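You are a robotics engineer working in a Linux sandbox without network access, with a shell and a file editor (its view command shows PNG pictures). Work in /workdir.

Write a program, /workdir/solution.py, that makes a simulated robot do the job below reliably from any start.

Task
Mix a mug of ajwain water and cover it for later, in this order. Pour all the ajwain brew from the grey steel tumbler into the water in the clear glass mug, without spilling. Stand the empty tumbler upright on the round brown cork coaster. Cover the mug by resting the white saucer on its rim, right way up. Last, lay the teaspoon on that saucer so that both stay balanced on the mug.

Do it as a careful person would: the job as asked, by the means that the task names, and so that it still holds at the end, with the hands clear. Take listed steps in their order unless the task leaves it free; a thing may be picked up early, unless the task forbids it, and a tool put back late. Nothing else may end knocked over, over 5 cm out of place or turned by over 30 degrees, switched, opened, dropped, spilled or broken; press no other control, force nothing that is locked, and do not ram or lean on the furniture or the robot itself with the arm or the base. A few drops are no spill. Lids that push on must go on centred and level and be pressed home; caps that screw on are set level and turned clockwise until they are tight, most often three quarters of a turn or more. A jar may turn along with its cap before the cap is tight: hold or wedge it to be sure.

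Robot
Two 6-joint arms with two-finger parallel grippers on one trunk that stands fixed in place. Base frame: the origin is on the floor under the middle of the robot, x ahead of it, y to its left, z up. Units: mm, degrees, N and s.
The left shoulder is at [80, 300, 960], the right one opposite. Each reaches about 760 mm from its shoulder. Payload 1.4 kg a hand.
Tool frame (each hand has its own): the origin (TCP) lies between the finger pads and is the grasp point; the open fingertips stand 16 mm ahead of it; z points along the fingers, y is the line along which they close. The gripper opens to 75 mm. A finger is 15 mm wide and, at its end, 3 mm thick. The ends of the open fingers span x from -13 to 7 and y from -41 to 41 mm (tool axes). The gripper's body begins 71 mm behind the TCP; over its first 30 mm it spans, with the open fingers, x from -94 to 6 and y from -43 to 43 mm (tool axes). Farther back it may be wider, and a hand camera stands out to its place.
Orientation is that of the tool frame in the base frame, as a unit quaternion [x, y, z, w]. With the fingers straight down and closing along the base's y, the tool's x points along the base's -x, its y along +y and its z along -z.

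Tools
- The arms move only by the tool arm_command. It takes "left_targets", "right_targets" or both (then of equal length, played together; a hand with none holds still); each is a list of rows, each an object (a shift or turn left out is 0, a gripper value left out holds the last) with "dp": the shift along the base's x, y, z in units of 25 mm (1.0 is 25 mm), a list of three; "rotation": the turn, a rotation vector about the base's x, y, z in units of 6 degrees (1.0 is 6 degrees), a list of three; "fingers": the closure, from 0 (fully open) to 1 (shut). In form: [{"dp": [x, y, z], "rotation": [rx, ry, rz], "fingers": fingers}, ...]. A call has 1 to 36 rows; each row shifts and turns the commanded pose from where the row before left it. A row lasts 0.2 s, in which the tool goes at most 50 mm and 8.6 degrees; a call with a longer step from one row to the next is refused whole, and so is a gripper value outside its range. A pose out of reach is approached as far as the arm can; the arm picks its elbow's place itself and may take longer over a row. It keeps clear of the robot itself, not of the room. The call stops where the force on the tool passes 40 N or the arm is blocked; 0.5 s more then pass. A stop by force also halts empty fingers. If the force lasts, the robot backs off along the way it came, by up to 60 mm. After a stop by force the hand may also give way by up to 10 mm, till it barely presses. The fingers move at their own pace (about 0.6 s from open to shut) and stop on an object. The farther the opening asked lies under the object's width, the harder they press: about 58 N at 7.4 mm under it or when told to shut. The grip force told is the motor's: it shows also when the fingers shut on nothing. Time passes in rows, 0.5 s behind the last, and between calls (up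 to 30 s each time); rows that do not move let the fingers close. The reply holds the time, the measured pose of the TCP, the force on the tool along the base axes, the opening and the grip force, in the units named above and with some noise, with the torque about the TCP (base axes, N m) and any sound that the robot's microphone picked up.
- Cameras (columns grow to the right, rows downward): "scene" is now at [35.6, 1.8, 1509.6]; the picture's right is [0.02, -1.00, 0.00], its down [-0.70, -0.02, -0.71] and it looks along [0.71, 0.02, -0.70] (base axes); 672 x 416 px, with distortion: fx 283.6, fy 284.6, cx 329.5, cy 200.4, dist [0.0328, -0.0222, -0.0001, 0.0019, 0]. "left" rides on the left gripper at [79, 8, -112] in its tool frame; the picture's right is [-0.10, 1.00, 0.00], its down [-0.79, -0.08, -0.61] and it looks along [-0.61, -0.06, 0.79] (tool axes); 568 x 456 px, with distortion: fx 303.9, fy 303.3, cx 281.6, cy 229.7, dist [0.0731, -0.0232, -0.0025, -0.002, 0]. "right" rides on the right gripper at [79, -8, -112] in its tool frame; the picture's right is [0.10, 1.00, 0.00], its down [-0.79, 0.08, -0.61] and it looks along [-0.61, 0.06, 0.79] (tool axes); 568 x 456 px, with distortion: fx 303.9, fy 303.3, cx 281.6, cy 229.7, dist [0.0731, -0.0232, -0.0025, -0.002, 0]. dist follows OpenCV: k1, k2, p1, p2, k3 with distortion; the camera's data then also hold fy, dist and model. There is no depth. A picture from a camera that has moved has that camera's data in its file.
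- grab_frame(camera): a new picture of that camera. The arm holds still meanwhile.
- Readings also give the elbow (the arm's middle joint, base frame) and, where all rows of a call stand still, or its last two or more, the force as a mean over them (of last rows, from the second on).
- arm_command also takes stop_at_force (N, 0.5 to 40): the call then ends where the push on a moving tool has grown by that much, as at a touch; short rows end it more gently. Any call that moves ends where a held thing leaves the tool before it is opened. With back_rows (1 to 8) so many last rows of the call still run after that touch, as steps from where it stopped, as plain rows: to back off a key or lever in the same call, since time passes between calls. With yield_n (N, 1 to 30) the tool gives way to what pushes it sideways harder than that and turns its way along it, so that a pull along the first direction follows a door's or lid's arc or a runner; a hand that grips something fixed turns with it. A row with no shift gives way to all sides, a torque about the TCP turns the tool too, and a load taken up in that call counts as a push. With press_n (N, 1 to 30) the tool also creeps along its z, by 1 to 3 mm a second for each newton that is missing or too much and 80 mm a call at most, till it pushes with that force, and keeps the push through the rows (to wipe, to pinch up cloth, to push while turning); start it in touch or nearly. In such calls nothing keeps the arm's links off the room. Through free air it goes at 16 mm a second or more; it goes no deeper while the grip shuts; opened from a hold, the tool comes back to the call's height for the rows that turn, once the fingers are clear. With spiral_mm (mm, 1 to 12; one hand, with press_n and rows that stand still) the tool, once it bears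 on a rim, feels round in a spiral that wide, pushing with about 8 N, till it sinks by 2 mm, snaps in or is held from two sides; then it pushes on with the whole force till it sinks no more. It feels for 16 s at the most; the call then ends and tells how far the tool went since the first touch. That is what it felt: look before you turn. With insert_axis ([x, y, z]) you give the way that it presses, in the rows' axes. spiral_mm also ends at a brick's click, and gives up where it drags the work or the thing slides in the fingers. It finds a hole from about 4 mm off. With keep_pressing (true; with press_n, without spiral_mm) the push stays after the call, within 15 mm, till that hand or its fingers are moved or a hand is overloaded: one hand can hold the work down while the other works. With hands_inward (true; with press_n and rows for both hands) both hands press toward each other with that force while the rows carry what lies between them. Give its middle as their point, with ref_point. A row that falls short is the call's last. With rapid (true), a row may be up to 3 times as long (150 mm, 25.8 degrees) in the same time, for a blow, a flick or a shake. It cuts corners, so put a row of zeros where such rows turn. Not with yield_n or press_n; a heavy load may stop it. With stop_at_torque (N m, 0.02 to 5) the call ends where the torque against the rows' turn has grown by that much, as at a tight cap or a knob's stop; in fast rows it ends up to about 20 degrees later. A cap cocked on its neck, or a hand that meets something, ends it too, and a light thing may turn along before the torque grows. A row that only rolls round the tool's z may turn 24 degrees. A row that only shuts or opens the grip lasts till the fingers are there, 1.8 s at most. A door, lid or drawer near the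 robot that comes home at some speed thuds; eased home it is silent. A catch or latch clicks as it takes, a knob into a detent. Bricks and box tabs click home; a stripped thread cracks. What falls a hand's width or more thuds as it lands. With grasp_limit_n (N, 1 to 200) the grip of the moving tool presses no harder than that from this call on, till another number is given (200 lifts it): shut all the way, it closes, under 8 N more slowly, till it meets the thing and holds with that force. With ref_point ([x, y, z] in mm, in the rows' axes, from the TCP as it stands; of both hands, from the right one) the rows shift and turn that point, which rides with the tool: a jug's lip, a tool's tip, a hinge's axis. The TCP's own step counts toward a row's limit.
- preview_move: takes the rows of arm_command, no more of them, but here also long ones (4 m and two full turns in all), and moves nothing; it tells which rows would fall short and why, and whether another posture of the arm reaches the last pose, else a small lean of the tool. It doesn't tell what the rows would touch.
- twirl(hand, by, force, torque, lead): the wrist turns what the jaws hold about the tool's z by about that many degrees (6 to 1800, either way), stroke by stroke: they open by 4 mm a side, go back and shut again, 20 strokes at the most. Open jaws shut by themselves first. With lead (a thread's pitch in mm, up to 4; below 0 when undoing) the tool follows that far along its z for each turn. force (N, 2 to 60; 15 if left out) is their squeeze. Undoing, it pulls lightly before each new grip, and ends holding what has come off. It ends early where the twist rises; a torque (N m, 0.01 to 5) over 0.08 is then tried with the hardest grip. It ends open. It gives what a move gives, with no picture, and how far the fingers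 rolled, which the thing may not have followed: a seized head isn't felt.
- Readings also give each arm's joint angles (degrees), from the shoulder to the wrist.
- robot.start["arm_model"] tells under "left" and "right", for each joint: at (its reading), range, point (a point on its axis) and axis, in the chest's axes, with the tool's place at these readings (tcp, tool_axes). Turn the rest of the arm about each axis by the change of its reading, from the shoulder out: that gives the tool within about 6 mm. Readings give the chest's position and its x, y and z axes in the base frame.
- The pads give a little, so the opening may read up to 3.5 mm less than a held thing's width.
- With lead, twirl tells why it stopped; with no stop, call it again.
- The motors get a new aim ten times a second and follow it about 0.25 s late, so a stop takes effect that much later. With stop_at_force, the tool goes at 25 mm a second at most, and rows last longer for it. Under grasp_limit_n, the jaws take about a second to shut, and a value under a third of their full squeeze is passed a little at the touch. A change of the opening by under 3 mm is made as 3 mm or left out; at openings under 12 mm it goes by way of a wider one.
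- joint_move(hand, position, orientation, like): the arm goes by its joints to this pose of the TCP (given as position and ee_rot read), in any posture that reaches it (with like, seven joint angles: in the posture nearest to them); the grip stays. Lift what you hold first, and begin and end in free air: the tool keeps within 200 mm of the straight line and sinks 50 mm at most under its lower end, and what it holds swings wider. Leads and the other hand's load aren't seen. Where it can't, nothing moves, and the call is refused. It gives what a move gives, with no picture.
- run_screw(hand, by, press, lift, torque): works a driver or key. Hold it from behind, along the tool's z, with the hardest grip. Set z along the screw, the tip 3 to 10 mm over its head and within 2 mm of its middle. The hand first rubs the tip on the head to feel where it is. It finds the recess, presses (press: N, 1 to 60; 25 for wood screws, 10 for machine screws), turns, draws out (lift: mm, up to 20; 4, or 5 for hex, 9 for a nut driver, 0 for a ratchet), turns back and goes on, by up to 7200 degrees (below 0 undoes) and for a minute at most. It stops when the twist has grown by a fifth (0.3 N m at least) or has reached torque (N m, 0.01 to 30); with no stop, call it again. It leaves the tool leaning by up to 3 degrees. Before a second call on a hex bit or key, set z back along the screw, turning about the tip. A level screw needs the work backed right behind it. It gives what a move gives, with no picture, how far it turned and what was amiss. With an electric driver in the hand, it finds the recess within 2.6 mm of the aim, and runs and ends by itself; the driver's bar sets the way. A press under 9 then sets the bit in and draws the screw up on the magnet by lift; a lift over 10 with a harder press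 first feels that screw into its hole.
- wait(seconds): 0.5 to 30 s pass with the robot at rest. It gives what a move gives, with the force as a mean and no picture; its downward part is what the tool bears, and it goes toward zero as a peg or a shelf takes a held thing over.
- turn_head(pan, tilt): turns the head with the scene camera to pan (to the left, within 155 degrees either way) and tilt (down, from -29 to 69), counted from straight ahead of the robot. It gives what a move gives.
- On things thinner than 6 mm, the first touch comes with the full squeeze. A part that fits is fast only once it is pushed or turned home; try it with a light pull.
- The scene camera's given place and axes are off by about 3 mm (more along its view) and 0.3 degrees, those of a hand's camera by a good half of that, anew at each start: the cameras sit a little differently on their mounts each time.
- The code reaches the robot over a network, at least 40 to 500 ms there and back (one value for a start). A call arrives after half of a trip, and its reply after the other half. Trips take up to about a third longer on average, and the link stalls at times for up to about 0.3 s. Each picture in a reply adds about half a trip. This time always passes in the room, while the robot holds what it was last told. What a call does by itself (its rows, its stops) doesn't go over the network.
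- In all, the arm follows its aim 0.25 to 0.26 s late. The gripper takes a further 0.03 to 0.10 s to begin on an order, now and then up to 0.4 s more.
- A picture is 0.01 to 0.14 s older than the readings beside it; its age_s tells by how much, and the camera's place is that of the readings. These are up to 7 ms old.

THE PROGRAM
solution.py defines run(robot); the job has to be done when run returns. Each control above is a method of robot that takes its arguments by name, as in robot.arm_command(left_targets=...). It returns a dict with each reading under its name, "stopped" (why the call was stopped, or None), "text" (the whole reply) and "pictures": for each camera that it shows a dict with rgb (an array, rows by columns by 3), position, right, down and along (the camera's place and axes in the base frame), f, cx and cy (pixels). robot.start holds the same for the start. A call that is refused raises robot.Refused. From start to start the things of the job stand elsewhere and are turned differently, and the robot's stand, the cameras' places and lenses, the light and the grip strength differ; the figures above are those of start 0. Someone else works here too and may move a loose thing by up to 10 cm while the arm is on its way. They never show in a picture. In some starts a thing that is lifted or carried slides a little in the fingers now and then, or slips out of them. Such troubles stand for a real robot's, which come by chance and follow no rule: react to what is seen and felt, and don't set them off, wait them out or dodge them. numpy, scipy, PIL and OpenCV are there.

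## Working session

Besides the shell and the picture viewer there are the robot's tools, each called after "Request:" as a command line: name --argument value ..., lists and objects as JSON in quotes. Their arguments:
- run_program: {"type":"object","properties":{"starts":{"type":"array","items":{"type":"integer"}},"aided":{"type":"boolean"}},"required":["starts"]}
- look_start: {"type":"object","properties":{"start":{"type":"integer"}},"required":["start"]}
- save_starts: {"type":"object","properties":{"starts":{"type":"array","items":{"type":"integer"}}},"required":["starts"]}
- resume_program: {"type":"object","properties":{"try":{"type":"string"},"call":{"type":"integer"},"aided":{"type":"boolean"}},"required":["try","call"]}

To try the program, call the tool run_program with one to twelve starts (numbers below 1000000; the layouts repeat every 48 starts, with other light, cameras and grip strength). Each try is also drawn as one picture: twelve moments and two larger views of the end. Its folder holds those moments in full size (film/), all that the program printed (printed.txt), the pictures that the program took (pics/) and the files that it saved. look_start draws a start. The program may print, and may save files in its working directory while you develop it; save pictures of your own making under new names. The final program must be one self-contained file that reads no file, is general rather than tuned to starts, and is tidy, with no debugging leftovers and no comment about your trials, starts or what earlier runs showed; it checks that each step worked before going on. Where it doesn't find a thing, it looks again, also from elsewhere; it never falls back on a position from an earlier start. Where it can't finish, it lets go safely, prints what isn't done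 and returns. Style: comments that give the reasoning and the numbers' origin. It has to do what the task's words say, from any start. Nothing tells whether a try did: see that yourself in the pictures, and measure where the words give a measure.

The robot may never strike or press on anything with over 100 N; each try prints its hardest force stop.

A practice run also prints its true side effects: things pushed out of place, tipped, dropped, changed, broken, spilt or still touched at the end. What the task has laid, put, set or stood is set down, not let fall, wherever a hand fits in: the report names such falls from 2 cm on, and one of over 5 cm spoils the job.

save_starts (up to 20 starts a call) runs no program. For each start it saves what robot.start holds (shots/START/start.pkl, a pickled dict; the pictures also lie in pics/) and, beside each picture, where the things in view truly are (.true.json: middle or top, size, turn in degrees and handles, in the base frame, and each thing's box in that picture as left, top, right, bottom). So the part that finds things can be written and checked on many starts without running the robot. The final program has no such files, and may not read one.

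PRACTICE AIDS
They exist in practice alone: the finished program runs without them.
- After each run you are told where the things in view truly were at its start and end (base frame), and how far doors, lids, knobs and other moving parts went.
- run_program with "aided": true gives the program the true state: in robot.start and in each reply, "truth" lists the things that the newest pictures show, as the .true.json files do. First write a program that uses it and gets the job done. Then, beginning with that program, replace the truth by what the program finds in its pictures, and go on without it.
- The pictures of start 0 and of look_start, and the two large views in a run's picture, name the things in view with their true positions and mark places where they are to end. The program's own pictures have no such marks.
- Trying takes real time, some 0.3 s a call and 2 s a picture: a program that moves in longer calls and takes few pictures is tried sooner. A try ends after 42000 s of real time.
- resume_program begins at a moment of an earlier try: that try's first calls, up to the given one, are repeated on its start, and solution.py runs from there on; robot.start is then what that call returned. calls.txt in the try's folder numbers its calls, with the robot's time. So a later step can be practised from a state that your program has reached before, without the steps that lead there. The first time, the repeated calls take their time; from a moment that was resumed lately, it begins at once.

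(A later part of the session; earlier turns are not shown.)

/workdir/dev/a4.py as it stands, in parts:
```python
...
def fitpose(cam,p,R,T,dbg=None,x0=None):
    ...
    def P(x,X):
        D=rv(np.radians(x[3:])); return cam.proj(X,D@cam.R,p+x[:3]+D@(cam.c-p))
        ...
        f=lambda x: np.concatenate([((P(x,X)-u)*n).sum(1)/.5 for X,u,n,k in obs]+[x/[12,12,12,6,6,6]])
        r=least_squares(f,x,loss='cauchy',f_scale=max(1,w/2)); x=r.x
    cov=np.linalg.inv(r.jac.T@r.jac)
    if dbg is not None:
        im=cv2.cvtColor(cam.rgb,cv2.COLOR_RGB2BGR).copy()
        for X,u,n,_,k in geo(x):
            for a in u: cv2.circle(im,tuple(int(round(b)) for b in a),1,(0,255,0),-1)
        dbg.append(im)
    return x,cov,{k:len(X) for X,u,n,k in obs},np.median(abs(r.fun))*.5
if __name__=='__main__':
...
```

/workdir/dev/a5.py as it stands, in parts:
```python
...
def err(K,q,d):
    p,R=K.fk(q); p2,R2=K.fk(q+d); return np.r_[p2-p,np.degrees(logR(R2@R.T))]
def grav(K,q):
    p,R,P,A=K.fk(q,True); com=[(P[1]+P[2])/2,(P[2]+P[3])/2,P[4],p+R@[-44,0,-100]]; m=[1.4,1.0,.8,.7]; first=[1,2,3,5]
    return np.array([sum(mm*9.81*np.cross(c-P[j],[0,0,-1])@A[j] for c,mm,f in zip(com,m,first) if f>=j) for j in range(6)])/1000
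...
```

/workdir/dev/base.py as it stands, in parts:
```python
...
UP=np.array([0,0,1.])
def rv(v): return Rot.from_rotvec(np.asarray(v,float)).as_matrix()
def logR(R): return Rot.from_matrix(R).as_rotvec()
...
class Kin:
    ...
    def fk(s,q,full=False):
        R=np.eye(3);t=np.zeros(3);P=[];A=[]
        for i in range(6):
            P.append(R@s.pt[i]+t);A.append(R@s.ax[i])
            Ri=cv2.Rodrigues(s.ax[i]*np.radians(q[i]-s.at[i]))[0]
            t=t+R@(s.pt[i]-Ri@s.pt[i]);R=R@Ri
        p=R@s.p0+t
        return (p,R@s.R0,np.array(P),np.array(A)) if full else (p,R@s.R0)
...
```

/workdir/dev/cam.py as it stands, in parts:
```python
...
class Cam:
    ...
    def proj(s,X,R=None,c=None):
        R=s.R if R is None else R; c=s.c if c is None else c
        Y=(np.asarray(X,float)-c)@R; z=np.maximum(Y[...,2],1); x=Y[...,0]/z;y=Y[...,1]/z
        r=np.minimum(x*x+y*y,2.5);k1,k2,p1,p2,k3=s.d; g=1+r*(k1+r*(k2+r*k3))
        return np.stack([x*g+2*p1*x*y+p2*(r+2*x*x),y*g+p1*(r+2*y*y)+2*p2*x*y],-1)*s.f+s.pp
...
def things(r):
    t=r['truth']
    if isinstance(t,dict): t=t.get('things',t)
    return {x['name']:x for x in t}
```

```bash
cd /workdir; cat > dev/a6.py <<'E'
from a5 import *
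def mk(K,parts):
    n={'off':6,'flex':6,'base':3,'tool':3,'tilt':2,'trot':3,'len':2,'gain':6}
    def model(x,q,g):
        i=0;P={}
        for k in parts: P[k]=x[i:i+n[k]]; i+=n[k]
        p,R=K.fk(q); p2,R2,J,A=K.fk(q+P['off']+P.get('flex',0)*g*np.array([0,.1,.15,.5,.5,.5])+P.get('gain',0)*(q-K.at)/300,True)
        if 'len' in P: p2=p2+P['len'][0]*(J[2]-J[1])/264+P['len'][1]*(J[3]-J[2])/252
        if 'tilt' in P:
            D=rv(np.radians(np.r_[P['tilt'],0])/3); p2=J[0]+D@(p2-J[0]); R2=D@R2
        p2=p2+2*P.get('base',0)+2*R2@P.get('tool',np.zeros(3))
        R2=R2@rv(np.radians(P.get('trot',np.zeros(3)))/3)
        return np.r_[p2-p,np.degrees(logR(R2@R.T))]
    return model,sum(n[k] for k in parts)
for run in sys.argv[1:]:
    am,res=pickle.load(open(run+'/fits2.pkl','rb'))
    for hand in('left','right'):
        K=Kin(am[hand],np.array([0,0,960.]))
        D=[(r[1],grav(K,r[1]),r[4][0],np.linalg.cholesky(np.linalg.inv(4*r[4][1]+np.diag([.5,.5,.5,.03,.03,.03]))).T,np.sqrt(np.diag(r[4][1])[:3]).max()<2) for r in res if r[0]==hand]
        print(run,hand)
        for parts in(['off'],['off','base'],['off','tool'],['off','len'],['off','flex','base'],['off','flex','tool'],['off','flex','base','tool','tilt','trot']):
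            m,n=mk(K,parts)
            f=lambda x:np.concatenate([L@(m(x,q,g)-e) for q,g,e,L,_ in D]+[x/5])
            r=least_squares(f,np.zeros(n),loss='soft_l1',max_nfev=15); r=least_squares(f,r.x,loss='cauchy',max_nfev=15)
            E=np.array([e-m(r.x,q,g) for q,g,e,L,ok in D if ok])
            print('  ',parts,round(r.cost),np.round(r.x,1),'res',np.median(abs(E),0))
E
time python3 dev/a6.py runs/007_start0 runs/007_start4 runs/007_start13
```

```text
runs/007_start0 left
   ['off'] 68 [ 0.   0.   0.3 -0.1 -0.7 -2.7] res [0.7  1.31 0.96 0.33 0.16 0.32]
   ['off', 'base'] 55 [-0.7 -0.2  0.6 -0.  -1.  -3.2  0.  -2.4  0.3] res [0.72 0.4  0.83 0.22 0.11 0.08]
   ['off', 'tool'] 63 [-0.   0.   0.3 -0.  -0.7 -2.8 -0.4 -0.4  0.4] res [0.86 0.81 1.04 0.29 0.15 0.31]
   ['off', 'len'] 67 [ 0.  -0.2  0.6 -0.2 -0.7 -2.7  0.7  0.9] res [0.74 1.31 1.03 0.33 0.18 0.32]
   ['off', 'flex', 'base'] 53 [-0.7 -0.4 -1.   0.3 -0.9 -3.2 -0.   0.4  1.3  0.1 -0.3  0.   0.1 -2.3 -0.6] res [0.8  0.42 0.62 0.2  0.14 0.08]
   ['off', 'flex', 'tool'] 59 [-0.  -0.3 -1.4 -0.1 -0.7 -2.8  0.   0.5  1.7  0.5  0.2  0.  -0.3 -0.3  0.8] res [0.78 0.78 0.69 0.29 0.16 0.29]
   ['off', 'flex', 'base', 'tool', 'tilt', 'trot'] 35 [-0.5  0.3 -0.6  0.3 -1.1 -2.5  0.   0.3  0.9  0.2  0.9 -0.   0.8 -0.8 -0.6 -0.3 -0.1  0.4  0.9 -2.5  0.  -0.5  0.7] res [0.52 0.44 0.46 0.11 0.1  0.07]
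runs/007_start0 right
   ['off'] 127 [ 1.1 -3.9  5.3 -6.2 -0.5  2.2] res [4.81 5.44 4.   0.63 0.48 0.26]
   ['off', 'base'] 62 [ -1.    1.   -1.6  -3.8  -1.6   0.4 -13.2   1.   -0.3] res [0.63 0.85 0.7  0.22 0.1  0.14]
   ['off', 'tool'] 108 [ 0.4 -1.9  3.7 -6.5 -0.9  1.7  3.5  1.4 -7.9] res [2.79 2.8  2.77 0.5  0.37 0.27]
   ['off', 'len'] 119 [  0.9  -0.8   0.3  -4.4  -0.4   2.   -0.3 -13.4] res [4.22 7.66 1.93 0.55 0.34 0.21]
   ['off', 'flex', 'base'] 61 [ -1.1   0.8  -1.   -4.4  -1.6   0.4   0.    0.1  -0.2   0.3  -0.7  -0.  -13.4   1.1   0.5] res [0.84 0.72 0.65 0.19 0.11 0.16]
   ['off', 'flex', 'tool'] 97 [ 0.6 -4.1  2.6 -3.2 -0.9  1.9 -0.   2.1  1.8 -5.3  1.1 -0.   2.2  1.3 -6.3] res [1.7  4.25 1.79 0.61 0.16 0.26]
   ['off', 'flex', 'base', 'tool', 'tilt', 'trot'] 52 [ -0.8   0.7  -1.2  -4.2  -1.5   0.7   0.    0.3   0.7  -0.1   0.9  -0.  -10.3   0.3  -0.1   0.8   0.6  -1.    0.2  -1.9  -0.   -0.1   0.2] res [0.73 0.56 0.77 0.18 0.15 0.14]
runs/007_start4 left
   ['off'] 53 [ 0.7  0.7 -0.4  1.   1.7 -1.3] res [0.85 1.58 1.27 0.23 0.08 0.08]
   ['off', 'base'] 43 [ 0.4 -0.1  0.7  0.8  1.6 -1.5  1.8 -1.6  0.9] res [0.56 0.67 0.66 0.21 0.06 0.09]
   ['off', 'tool'] 45 [ 0.6  0.4 -0.1  1.   1.7 -1.4 -1.1 -0.4  0.9] res [0.32 0.77 0.96 0.22 0.08 0.08]
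   ['off', 'len'] 48 [ 0.7 -0.1  0.7  0.7  1.8 -1.3  0.7  3.7] res [0.53 1.42 0.5  0.23 0.1  0.09]
   ['off', 'flex', 'base'] 41 [ 0.5  0.  -1.3  1.   1.7 -1.4 -0.   0.2  1.8  0.1 -0.7 -0.   1.5 -1.4  0.2] res [0.47 0.78 0.55 0.18 0.09 0.13]
   ['off', 'flex', 'tool'] 41 [ 0.7  0.5 -2.1  1.1  1.8 -1.3 -0.  -0.   2.   0.3 -0.6 -0.  -0.8 -0.3  1.1] res [0.34 0.67 0.61 0.2  0.1  0.11]
   ['off', 'flex', 'base', 'tool', 'tilt', 'trot'] 20 [ 0.4  0.2 -0.8  1.9  1.4 -1.2  0.   0.5  1.3  0.1  1.3 -0.   4.1 -1.4 -2.1 -1.   0.1 -0.1  0.4 -3.7  0.3 -0.1  0.4] res [0.45 0.45 0.32 0.08 0.04 0.1 ]
runs/007_start4 right
   ['off'] 69 [-0.7  1.1 -0.4  0.8 -0.5 -0.8] res [1.9  4.71 3.12 0.31 0.37 0.29]
   ['off', 'base'] 64 [-0.4  0.3 -0.9  2.  -0.3 -0.6  3.1  1.2 -3. ] res [1.24 1.57 3.04 0.34 0.29 0.29]
   ['off', 'tool'] 58 [-0.5  0.2  0.8  0.4 -0.2 -0.7 -2.3  0.1  2. ] res [0.67 2.77 2.16 0.37 0.25 0.19]
   ['off', 'len'] 69 [-0.6  1.   0.1  0.4 -0.5 -0.9  2.1 -0.4] res [2.13 4.77 2.96 0.27 0.36 0.31]
   ['off', 'flex', 'base'] 58 [-0.2 -0.3  0.5  0.5 -0.1 -0.6 -0.   0.9 -0.7  1.4 -2.3  0.   3.   0.8 -1.3] res [0.81 1.86 3.54 0.28 0.3  0.45]
   ['off', 'flex', 'tool'] 56 [-0.5  0.3  1.3 -0.1 -0.2 -0.7  0.   0.3 -0.5  0.3 -2.4  0.  -2.2  0.1  0.7] res [0.61 3.12 2.6  0.26 0.29 0.28]
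   ['off', 'flex', 'base', 'tool', 'tilt', 'trot'] 36 [-0.4  0.2  0.4  1.1 -0.6 -0.4  0.   0.5  0.2  0.5  2.2 -0.   3.5  0.6 -1.3 -1.8 -0.   1.5 -0.2 -3.5  0.3 -0.2 -0.1] res [0.42 1.56 1.72 0.12 0.16 0.17]
runs/007_start13 left
   ['off'] 65 [ 0.  -1.8  1.3 -1.7 -0.4 -0.1] res [2.09 1.83 1.69 0.14 0.12 0.19]
   ['off', 'base'] 25 [-0.4  0.1  0.2 -2.4 -0.6 -0.3 -5.6 -0.1  1. ] res [0.65 0.73 0.75 0.15 0.1  0.13]
   ['off', 'tool'] 52 [ 0.2 -1.1  1.5 -2.6 -0.3 -0.  -0.1 -0.8 -3. ] res [1.94 1.12 1.59 0.12 0.13 0.19]
   ['off', 'len'] 60 [-0.  -1.3  0.3 -1.2 -0.5 -0.2 -2.3 -2.1] res [2.18 2.05 0.99 0.13 0.11 0.18]
   ['off', 'flex', 'base'] 21 [-0.4 -0.6 -1.  -2.  -0.6 -0.3 -0.   0.7  1.   0.3  1.5  0.  -4.7 -0.3  0.1] res [0.7  0.58 0.39 0.1  0.11 0.15]
   ['off', 'flex', 'tool'] 40 [ 0.1 -2.2  3.  -2.8 -0.4  0.   0.   1.5 -1.6  1.   1.8  0.  -0.2 -0.4 -2.3] res [1.73 1.06 0.58 0.07 0.17 0.18]
   ['off', 'flex', 'base', 'tool', 'tilt', 'trot'] 14 [-0.3 -0.5 -0.5 -2.2 -0.7  0.   0.   0.6  0.5  0.5  1.7  0.  -4.   0.6 -0.6 -0.2 -0.  -0.1  0.8 -1.2  0.1  0.5  0. ] res [0.48 0.59 0.28 0.09 0.09 0.12]
runs/007_start13 right
   ['off'] 64 [-0.9  1.6 -1.4  2.9 -1.2 -4.9] res [2.44 2.23 1.16 0.14 0.13 0.18]
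   ['off', 'base'] 49 [-0.6  0.7 -1.1  3.5 -1.1 -4.7  3.1  0.4 -1.9] res [1.04 1.12 1.17 0.06 0.17 0.16]
   ['off', 'tool'] 55 [-1.   1.3 -1.2  3.  -1.2 -4.9 -0.9  0.7  1.5] res [0.62 1.22 1.2  0.14 0.15 0.18]
   ['off', 'len'] 61 [-0.9  0.8  0.3  2.  -1.2 -4.9  2.7  2.3] res [2.94 2.02 1.07 0.16 0.11 0.17]
   ['off', 'flex', 'base'] 47 [-0.6  0.5 -1.   3.  -1.1 -4.7 -0.   0.1 -0.3  1.2  1.1  0.   3.3  0.5 -2.2] res [0.96 1.2  0.87 0.06 0.12 0.19]
   ['off', 'flex', 'tool'] 54 [-1.   1.5 -2.1  2.6 -1.2 -4.9 -0.  -0.2  0.7  1.   0.3  0.  -0.7  0.7  1.7] res [0.77 1.11 0.81 0.16 0.17 0.2 ]
   ['off', 'flex', 'base', 'tool', 'tilt', 'trot'] 38 [-0.5  0.1 -1.   3.1 -1.1 -4.2 -0.   0.3  0.7  0.3  1.4 -0.   5.2  0.3 -2.9 -0.1  0.6 -1.4 -0.2 -1.  -0.1  0.5 -0.9] res [0.94 0.93 0.33 0.06 0.1  0.17]
real	2m5.308s
user	2m4.227s
sys	0m0.127s
```

```bash
cd /workdir; cat > dev/crops.py <<'E'
from cam import *
import json
rows=[]
for name in ['steel tumbler','glass mug','teaspoon']:
    ims=[]
    for s in range(10,34):
        d=pickle.load(open(f'shots/{s}/start.pkl','rb')); T={x['name']:x for x in json.load(open(f'shots/{s}/pics/000_scene.true.json'))['things']}
        cam=Cam(d['pictures']['scene']); c=np.array(T[name]['centre'])
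        v=c-cam.c; v/=np.linalg.norm(v); r=np.cross(v,UP); r/=np.linalg.norm(r); dn=np.cross(v,r)
        a=np.arange(-80,80)*1.0
        uv=cam.proj(c+a[None,:,None]*r+a[:,None,None]*dn).astype(np.float32)
        im=cv2.remap(cam.rgb,uv[...,0],uv[...,1],cv2.INTER_CUBIC)
        ims.append((255*(im[...,::-1]/255.)**.7).astype(np.uint8))
    rows+= [np.hstack(ims[:12]),np.hstack(ims[12:])]
cv2.imwrite('dev/t.png',np.vstack(rows))
E
python3 dev/crops.py; python3 - <<'E'
import pickle,numpy as np
a=[];b=[]
for s in range(60):
    d=pickle.load(open(f'/workdir/shots/{s}/start.pkl','rb')); p=d['pictures']['scene']; l=d['pictures']['left']
    a.append([*p['position'],p['f'],l['f'],*d['head pan, tilt'],*d['left_position'],*d['right_position']]); b.append((p['rgb'].shape,l['rgb'].shape,p['model'],l['model']))
np.set_printoptions(precision=0,suppress=True,linewidth=200);print(np.min(a,0),np.max(a,0),sep='\n');print(set(b))
E
```

```text
[  24.  -25. 1493.  273.  304.  -19.   36.  212.  298.  884.  234. -464.  884.]
[  40.   26. 1523.  357.  304.   19.   57.  398.  514. 1035.  398. -297. 1035.]
{((416, 672, 3), (456, 568, 3), 'radial', 'radial')}
```

View /workdir/dev/t.png

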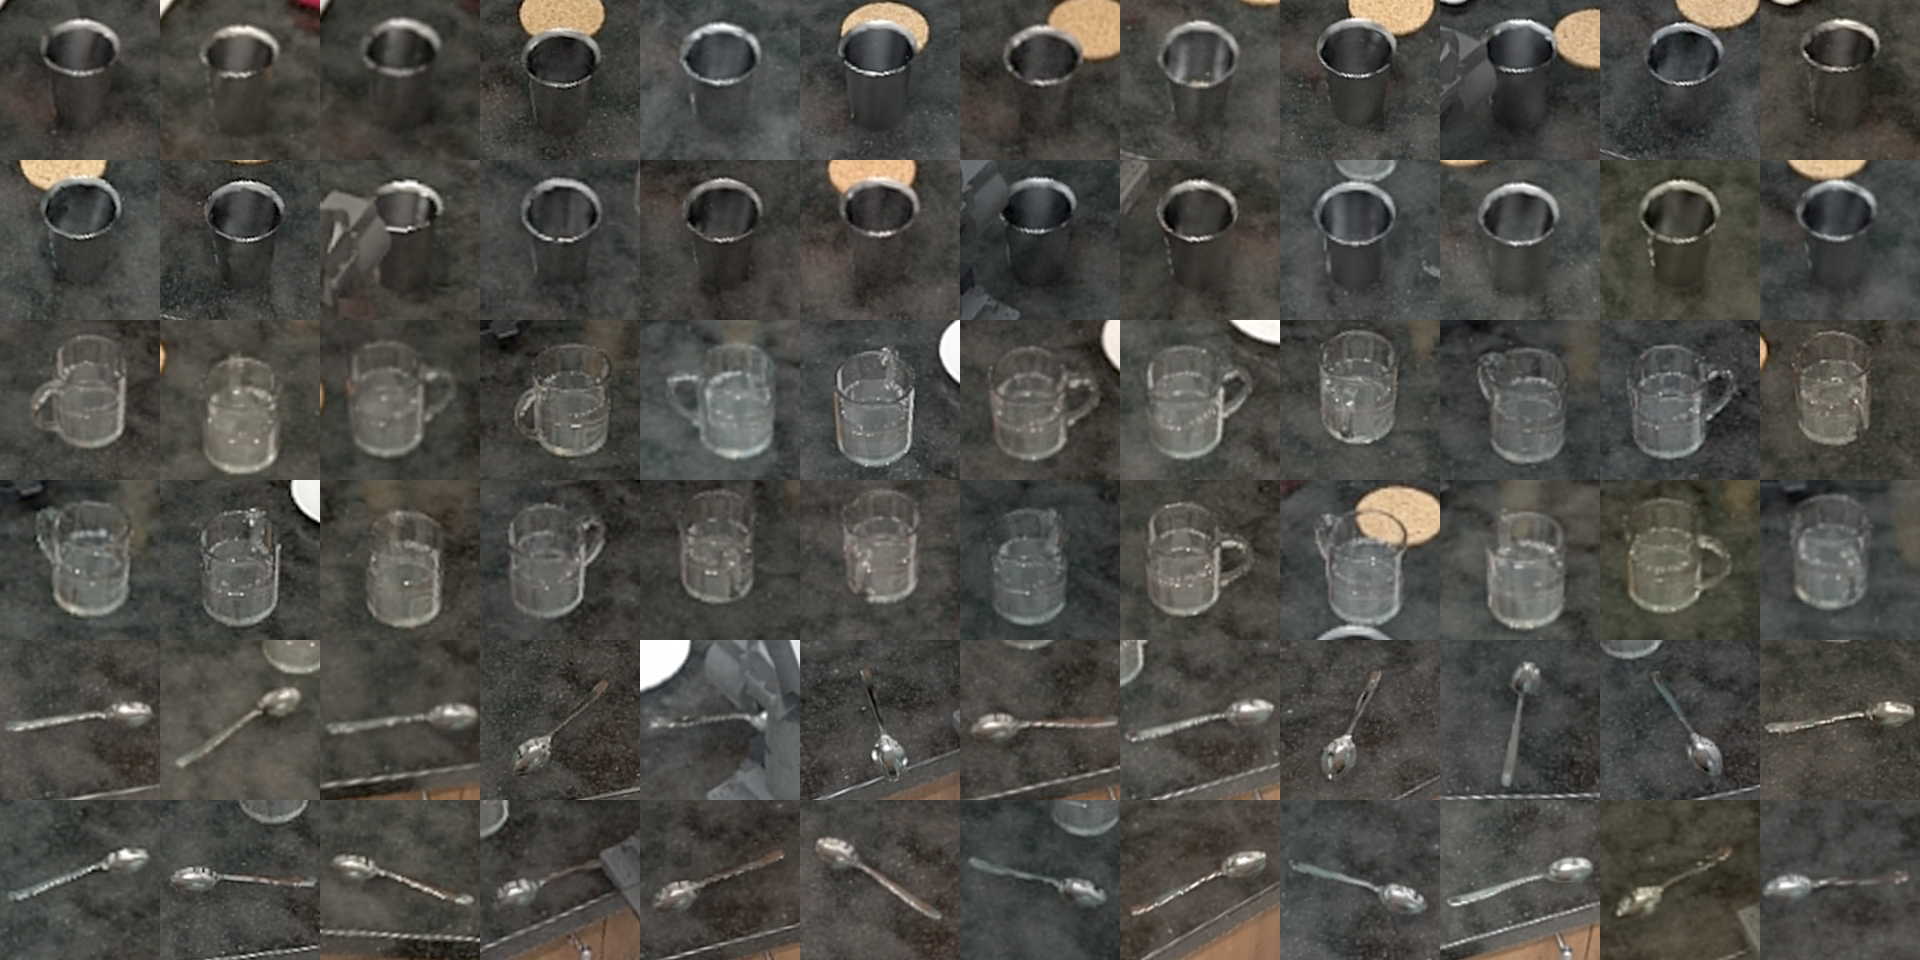

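```bash
cd /workdir; python3 - <<'E'
import pickle,numpy as np,json
for s in range(60):
    d=pickle.load(open(f'/workdir/shots/{s}/start.pkl','rb'))
    T={x['name']:x for x in json.load(open(f'shots/{s}/pics/000_scene.true.json'))['things']}
    def D(n,key='centre'):
        c=np.array(T[n][key][:2]); return '%3d/%3d'%(np.linalg.norm(c-[60,300]),np.linalg.norm(c-[60,-300]))
    if s<48: print(s,np.round(d['left_position']).astype(int),np.round(d['right_position']).astype(int),'tum',D('steel tumbler'),'mug',D('rim of the glass mug','top'),'coa',D('coaster'),'sau',D('saucer'),'spo',D('teaspoon'), T.get('kitchen scale tare button',{}).get('centre'))
E
```

```text
0 [ 306  298 1033] [ 235 -460 1035] tum 477/595 mug 707/630 coa 589/774 sau 770/540 spo 630/348 [628.0, 409.0, 929.0]
1 [307 303 885] [ 306 -300  884] tum 533/691 mug 688/594 coa 615/645 sau 849/641 spo 559/465 [678.0, 359.0, 929.0]
2 [ 306  298 1033] [ 236 -462 1034] tum 442/565 mug 622/666 coa 634/805 sau 782/576 spo 547/352 None
3 [ 306  301 1033] [ 237 -464 1035] tum 377/572 mug 664/686 coa 567/703 sau 732/544 spo 605/348 [628.0, 409.0, 929.0]
4 [ 307  300 1033] [ 237 -463 1035] tum 396/582 mug 669/641 coa 609/794 sau 787/548 spo 503/453 [628.0, 409.0, 929.0]
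5 [ 306  301 1033] [ 237 -463 1035] tum 455/734 mug 567/588 coa 645/776 sau 752/597 spo 533/372 None
6 [306 299 885] [ 307 -303  885] tum 671/599 mug 794/634 coa 774/740 sau 928/630 spo 676/368 [678.0, 259.0, 929.0]
7 [ 305  302 1032] [ 237 -463 1034] tum 538/504 mug 756/645 coa 670/689 sau 924/645 spo 793/449 [628.0, 309.0, 929.0]
8 [ 318  299 1033] [ 236 -460 1034] tum 481/621 mug 526/490 coa 609/748 sau 779/569 spo 604/394 [628.0, 409.0, 929.0]
9 [306 299 884] [ 304 -298  884] tum 462/602 mug 665/606 coa 657/865 sau 843/646 spo 602/481 [678.0, 459.0, 929.0]
10 [ 306  300 1033] [ 235 -460 1034] tum 471/704 mug 647/548 coa 534/625 sau 772/487 spo 510/427 [628.0, 409.0, 929.0]
11 [309 298 885] [ 307 -300  884] tum 568/810 mug 614/616 coa 690/804 sau 729/539 spo 486/547 [678.0, 459.0, 929.0]
12 [ 236  463 1034] [ 235 -460 1035] tum 514/741 mug 611/593 coa 608/699 sau 842/592 spo 475/416 None
13 [ 305  302 1033] [ 238 -463 1035] tum 491/599 mug 734/681 coa 622/736 sau 771/565 spo 523/415 [628.0, 409.0, 929.0]
14 [307 300 885] [ 307 -302  884] tum 458/628 mug 748/649 coa 735/770 sau 818/573 spo 749/427 None
15 [306 300 884] [ 308 -298  885] tum 516/670 mug 581/569 coa 627/780 sau 757/614 spo 604/402 [678.0, 459.0, 929.0]
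16 [ 303  302 1033] [ 238 -461 1034] tum 512/635 mug 623/504 coa 654/737 sau 807/549 spo 518/389 [628.0, 309.0, 929.0]
17 [ 306  300 1033] [ 237 -463 1035] tum 386/554 mug 556/516 coa 585/695 sau 776/626 spo 527/390 [628.0, 409.0, 929.0]
18 [ 306  300 1033] [ 236 -463 1035] tum 443/636 mug 688/659 coa 590/765 sau 802/583 spo 663/369 [628.0, 409.0, 929.0]
19 [307 301 885] [ 306 -300  884] tum 488/764 mug 713/704 coa 635/851 sau 800/626 spo 517/492 [678.0, 459.0, 929.0]
20 [303 301 889] [ 309 -300  885] tum 426/598 mug 672/580 coa 583/735 sau 841/509 spo 588/446 [678.0, 359.0, 929.0]
21 [ 212  514 1034] [ 237 -464 1035] tum 470/855 mug 574/699 coa 631/854 sau 690/603 spo 451/573 [628.0, 609.0, 929.0]
22 [307 303 885] [ 307 -298  885] tum 466/559 mug 776/728 coa 573/699 sau 874/630 spo 644/529 [678.0, 409.0, 929.0]
23 [306 303 885] [ 302 -300  884] tum 442/577 mug 675/542 coa 617/765 sau 881/645 spo 560/458 [678.0, 359.0, 929.0]
24 [398 299 888] [ 398 -297  884] tum 582/851 mug 736/727 coa 759/923 sau 747/595 spo 544/599 None
25 [306 300 885] [ 309 -303  885] tum 524/481 mug 665/500 coa 857/775 sau 933/661 spo 617/371 None
26 [ 306  300 1033] [ 237 -463 1034] tum 440/572 mug 657/644 coa 627/773 sau 794/567 spo 537/386 [628.0, 409.0, 929.0]
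27 [ 237  462 1034] [ 238 -463 1035] tum 488/633 mug 634/605 coa 609/769 sau 818/560 spo 526/444 [628.0, 409.0, 929.0]
28 [306 300 886] [ 307 -298  885] tum 431/724 mug 626/601 coa 691/852 sau 703/465 spo 514/537 [678.0, 459.0, 929.0]
29 [ 305  301 1033] [ 236 -463 1035] tum 404/665 mug 603/526 coa 637/690 sau 813/553 spo 603/322 [628.0, 409.0, 929.0]
30 [ 306  300 1033] [ 236 -461 1034] tum 465/545 mug 605/678 coa 741/786 sau 772/598 spo 524/446 [628.0, 459.0, 929.0]
31 [ 307  300 1033] [ 238 -462 1034] tum 505/548 mug 763/620 coa 652/763 sau 810/451 spo 528/358 [628.0, 309.0, 929.0]
32 [306 302 884] [ 303 -298  884] tum 476/533 mug 691/673 coa 670/775 sau 857/625 spo 666/430 [678.0, 409.0, 929.0]
33 [ 306  298 1033] [ 236 -462 1034] tum 444/630 mug 698/737 coa 593/803 sau 787/586 spo 589/416 [628.0, 509.0, 929.0]
34 [307 298 885] [ 306 -298  884] tum 492/659 mug 581/611 coa 771/805 sau 758/592 spo 602/385 [678.0, 459.0, 929.0]
35 [ 305  300 1033] [ 237 -463 1035] tum 459/569 mug 679/710 coa 584/829 sau 778/627 spo 543/412 None
36 [ 306  300 1033] [ 237 -463 1035] tum 401/666 mug 652/617 coa 643/707 sau 840/631 spo 533/393 [628.0, 409.0, 929.0]
37 [ 306  302 1032] [ 237 -463 1035] tum 372/574 mug 638/595 coa 720/750 sau 787/598 spo 504/426 [628.0, 409.0, 929.0]
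38 [ 306  300 1033] [ 237 -463 1034] tum 424/677 mug 652/556 coa 623/773 sau 820/524 spo 664/367 [628.0, 409.0, 929.0]
39 [ 306  300 1033] [ 237 -463 1035] tum 427/692 mug 585/557 coa 528/637 sau 828/595 spo 548/370 None
40 [306 301 885] [ 307 -298  884] tum 423/610 mug 602/617 coa 756/777 sau 734/604 spo 571/518 [678.0, 459.0, 929.0]
41 [ 306  301 1033] [ 236 -464 1035] tum 469/649 mug 649/600 coa 627/743 sau 822/608 spo 548/360 [628.0, 359.0, 929.0]
42 [ 306  300 1033] [ 237 -463 1034] tum 340/564 mug 559/565 coa 592/795 sau 773/579 spo 442/464 None
43 [ 237  464 1035] [ 236 -459 1034] tum 397/634 mug 511/490 coa 583/648 sau 800/615 spo 586/367 [628.0, 409.0, 929.0]
44 [305 301 887] [ 306 -303  884] tum 440/647 mug 738/607 coa 608/698 sau 776/469 spo 524/489 [678.0, 409.0, 929.0]
45 [307 302 884] [ 303 -300  884] tum 456/671 mug 577/644 coa 725/854 sau 777/687 spo 546/464 None
46 [ 303  303 1033] [ 238 -462 1035] tum 520/614 mug 644/509 coa 767/698 sau 888/589 spo 592/345 [628.0, 309.0, 929.0]
47 [ 306  300 1033] [ 236 -463 1035] tum 459/534 mug 712/692 coa 619/823 sau 824/609 spo 581/381 [628.0, 409.0, 929.0]
```

```bash
cd /workdir; python3 - <<'E'
s=open('dev/a4.py').read()
s=s.replace("    return x,cov,{k:len(X) for X,u,n,k in obs},np.median(abs(r.fun))*.5","    return x,cov,{k:len(X) for X,u,n,k in obs},np.median(abs(r.fun))*.5,obs")
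open('dev/a4.py','w').write(s)
E
cat > dev/a7.py <<'E'
from a5 import *
# collect edge observations, seeded by the offsets+base model
def mod(K,x,q):
    return err(K,q,x[:6])+np.r_[x[6:9],0,0,0]
ALL=[]
for run in sys.argv[1:]:
    s,log=pickle.load(open(run+'/log.pkl','rb')); T=things(s); am,res=pickle.load(open(run+'/fits2.pkl','rb'))
    for hand in('left','right'):
        K=Kin(am[hand],np.array([0,0,960.]))
        D=[(r[1],r[4][0],np.linalg.cholesky(np.linalg.inv(4*r[4][1]+np.diag([.5,.5,.5,.03,.03,.03]))).T) for r in res if r[0]==hand]
        f=lambda x:np.concatenate([L@(mod(K,x,q)-e) for q,e,L in D]+[x/10])
        r=least_squares(f,np.zeros(9),loss='soft_l1',max_nfev=15); x=least_squares(f,r.x,loss='cauchy',max_nfev=15).x
        P=[]
        for h,st,r in log:
            if h!=hand: continue
            cam=Cam(r['pictures'][h]); p=np.array(st[h+'_position']);R=Rot.from_quat(st[h+'_ee_rot']).as_matrix(); q=np.array(st[h+'_joint angles'])[[0,1,3,4,5,6]]
            fit=fitpose(cam,p,R,T,x0=mod(K,x,q)); cam.rgb=None
            if fit is not None: P.append((cam,q,fit[4],np.array(st[h+'_wrist_force'])))
        ALL.append((run,hand,am[hand],T,x,P))
pickle.dump(ALL,open('dev/obs.pkl','wb'))
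E
python3 dev/a7.py runs/007_start0 runs/007_start4 runs/007_start13
cat > dev/a8.py <<'E'
from a5 import *
ALL=pickle.load(open('dev/obs.pkl','rb'))
NAME={'s':'saucer','c':'coaster','t':'steel tumbler'}
for run,hand,am,T,x0,P in ALL:
    K=Kin(am,np.array([0,0,960.])); G=[grav(K,q) for _,q,_,_ in P]; N=[K.fk(q) for _,q,_,_ in P]
    def f(x):
        off,base,tilt,flex,mt,mr,dim,xy=np.split(x,[6,9,11,15,18,21,27]); out=[]
        for (cam,q,obs,F),g,(p,R) in zip(P,G,N):
            p2,R2=K.fk(q+off+np.r_[0,flex,0]*g); D=rv(np.radians(np.r_[tilt,0])); p2=K.pt[0]+D@(p2-K.pt[0])+base; R2=D@R2
            D=R2@R.T; c=p2+D@(cam.c-p)+R2@mt; C=D@cam.R@rv(np.radians(mr))
            for X,u,n,k in obs:
                i='sct'.index(k); c0=np.r_[T[NAME[k]]['centre'][:2],X[0,2]]; d=X-c0; d/=np.linalg.norm(d,axis=1)[:,None]
                Y=X+d*dim[2*i]+np.r_[xy[2*i:2*i+2],dim[2*i+1]]
                out.append(((cam.proj(Y,C,c)-u)*n).sum(1)/1.0)
        return np.concatenate(out+[x/sig])
    sig=np.r_[[3]*6,[20]*3,1,1,.1,.2,.5,1,[1.7]*3,[.2]*3,[1]*6,[.3]*6]
    x=np.r_[x0,np.zeros(24)]
    for it in range(6):
        r=f(x); J=np.column_stack([(f(x+1e-3*e)-r)/1e-3 for e in np.eye(len(x))]); w=1/(1+(r/.7)**2); w[-len(x):]=1
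        H=J.T@(J*w[:,None]); x=x-np.linalg.solve(H,J.T@(w*r))
    off,base,tilt,flex,mt,mr,dim,xy=np.split(x,[6,9,11,15,18,21,27])
    print(run[-7:],hand,'med px',np.round(np.median(abs(f(x)[:-len(x)])),2),'off',off,'base',base,'tilt',tilt,'flex',flex,'\n      mt',mt,'mr',mr,'dim',dim)
E
python3 dev/a8.py
```

```text
_start0 left med px 0.27 off [-0.47  0.6  -1.13  0.51 -1.11 -2.68] base [ 1.41 -1.69  3.22] tilt [ 0.34 -0.73] flex [0.04 0.18 0.18 0.98] 
      mt [-0.62 -0.2   1.32] mr [-0.05 -0.03  0.09] dim [-0.23 -0.66 -0.03 -0.37  0.46  1.02]
_start0 right med px 0.33 off [-0.82  1.07 -3.68 -2.81 -1.56  0.74] base [-20.39   1.47  -2.18] tilt [ 0.24 -0.37] flex [ 0.02  0.27 -0.09  1.09] 
      mt [ 0.61  1.29 -0.95] mr [ 0.08 -0.01 -0.04] dim [-0.32 -0.34 -0.37 -0.29  0.44  0.63]
_start4 left med px 0.3 off [ 0.39  0.1  -0.59  1.96  1.36 -1.34] base [ 9.39 -3.05 -0.63] tilt [ 0.21 -0.99] flex [0.06 0.15 0.04 0.79] 
      mt [-2.12  0.11 -0.94] mr [ 0.02 -0.04 -0.01] dim [ 0.2  -0.84 -0.11 -0.47  0.46  1.31]
_start4 right med px 0.27 off [-0.29  0.19 -0.06  1.51 -0.49 -0.38] base [ 8.42  1.   -1.22] tilt [-0.12 -0.62] flex [0.04 0.07 0.07 0.64] 
      mt [-2.92 -0.18  1.27] mr [-0.13 -0.09 -0.05] dim [-0.18  0.19 -0.58 -0.62  0.49  0.43]
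start13 left med px 0.28 off [-0.28 -0.36  0.63 -2.68 -0.76  0.05] base [-8.04  0.78  6.11] tilt [ 0.56 -0.09] flex [ 0.05 -0.02  0.25  0.67] 
      mt [-0.5  -0.09 -1.09] mr [ 0.13 -0.02  0.01] dim [ 0.01 -1.09 -0.1   0.18  0.51  0.9 ]
start13 right med px 0.41 off [-0.67  0.49 -1.99  3.54 -1.11 -4.63] base [ 9.79  2.67 -4.51] tilt [-0.04  0.  ] flex [0.02 0.12 0.38 0.65] 
      mt [ 0.42  1.2  -3.05] mr [ 0.12  0.09 -0.02] dim [-0.    0.31 -0.48 -0.36  0.74  0.05]
```

```bash
cd /workdir; cat > dev/crops2.py <<'E'
from a5 import *
rows=[]
for name,key,half in [('steel tumbler','centre',70),('rim of the glass mug','top',70),('teaspoon','centre',85)]:
    ims=[]
    for run in ['runs/007_start0','runs/007_start4','runs/007_start13']:
        s,log=pickle.load(open(run+'/log.pkl','rb')); T=things(s); c=np.array(T[name][key]); c[2]=min(c[2],957); n=0
        for h,st,r in log:
            cam=Cam(r['pictures'][h]); 
            if h=='scene': continue
            u=cam.proj(c); v=c-cam.c
            if not(60<u[0]<510 and 50<u[1]<(200 if half==70 else 330) and v@cam.R[:,2]>0 and np.linalg.norm(v)<330): continue
            v/=np.linalg.norm(v); r=np.cross(v,UP); r/=np.linalg.norm(r); dn=np.cross(v,r)
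            a=np.linspace(-half,half,300)
            uv=cam.proj(c+a[None,:,None]*r+a[:,None,None]*dn).astype(np.float32)
            im=cv2.remap(cam.rgb,uv[...,0],uv[...,1],cv2.INTER_CUBIC)
            ims.append((255*(im[...,::-1]/255.)**.7).astype(np.uint8)); n+=1
            if n>=2: break
    while len(ims)<6: ims.append(np.zeros((300,300,3),np.uint8))
    rows+= [np.hstack(ims[:6])]
cv2.imwrite('dev/t.png',np.vstack(rows))
E
python3 dev/crops2.py
```

```text
(no output)
```

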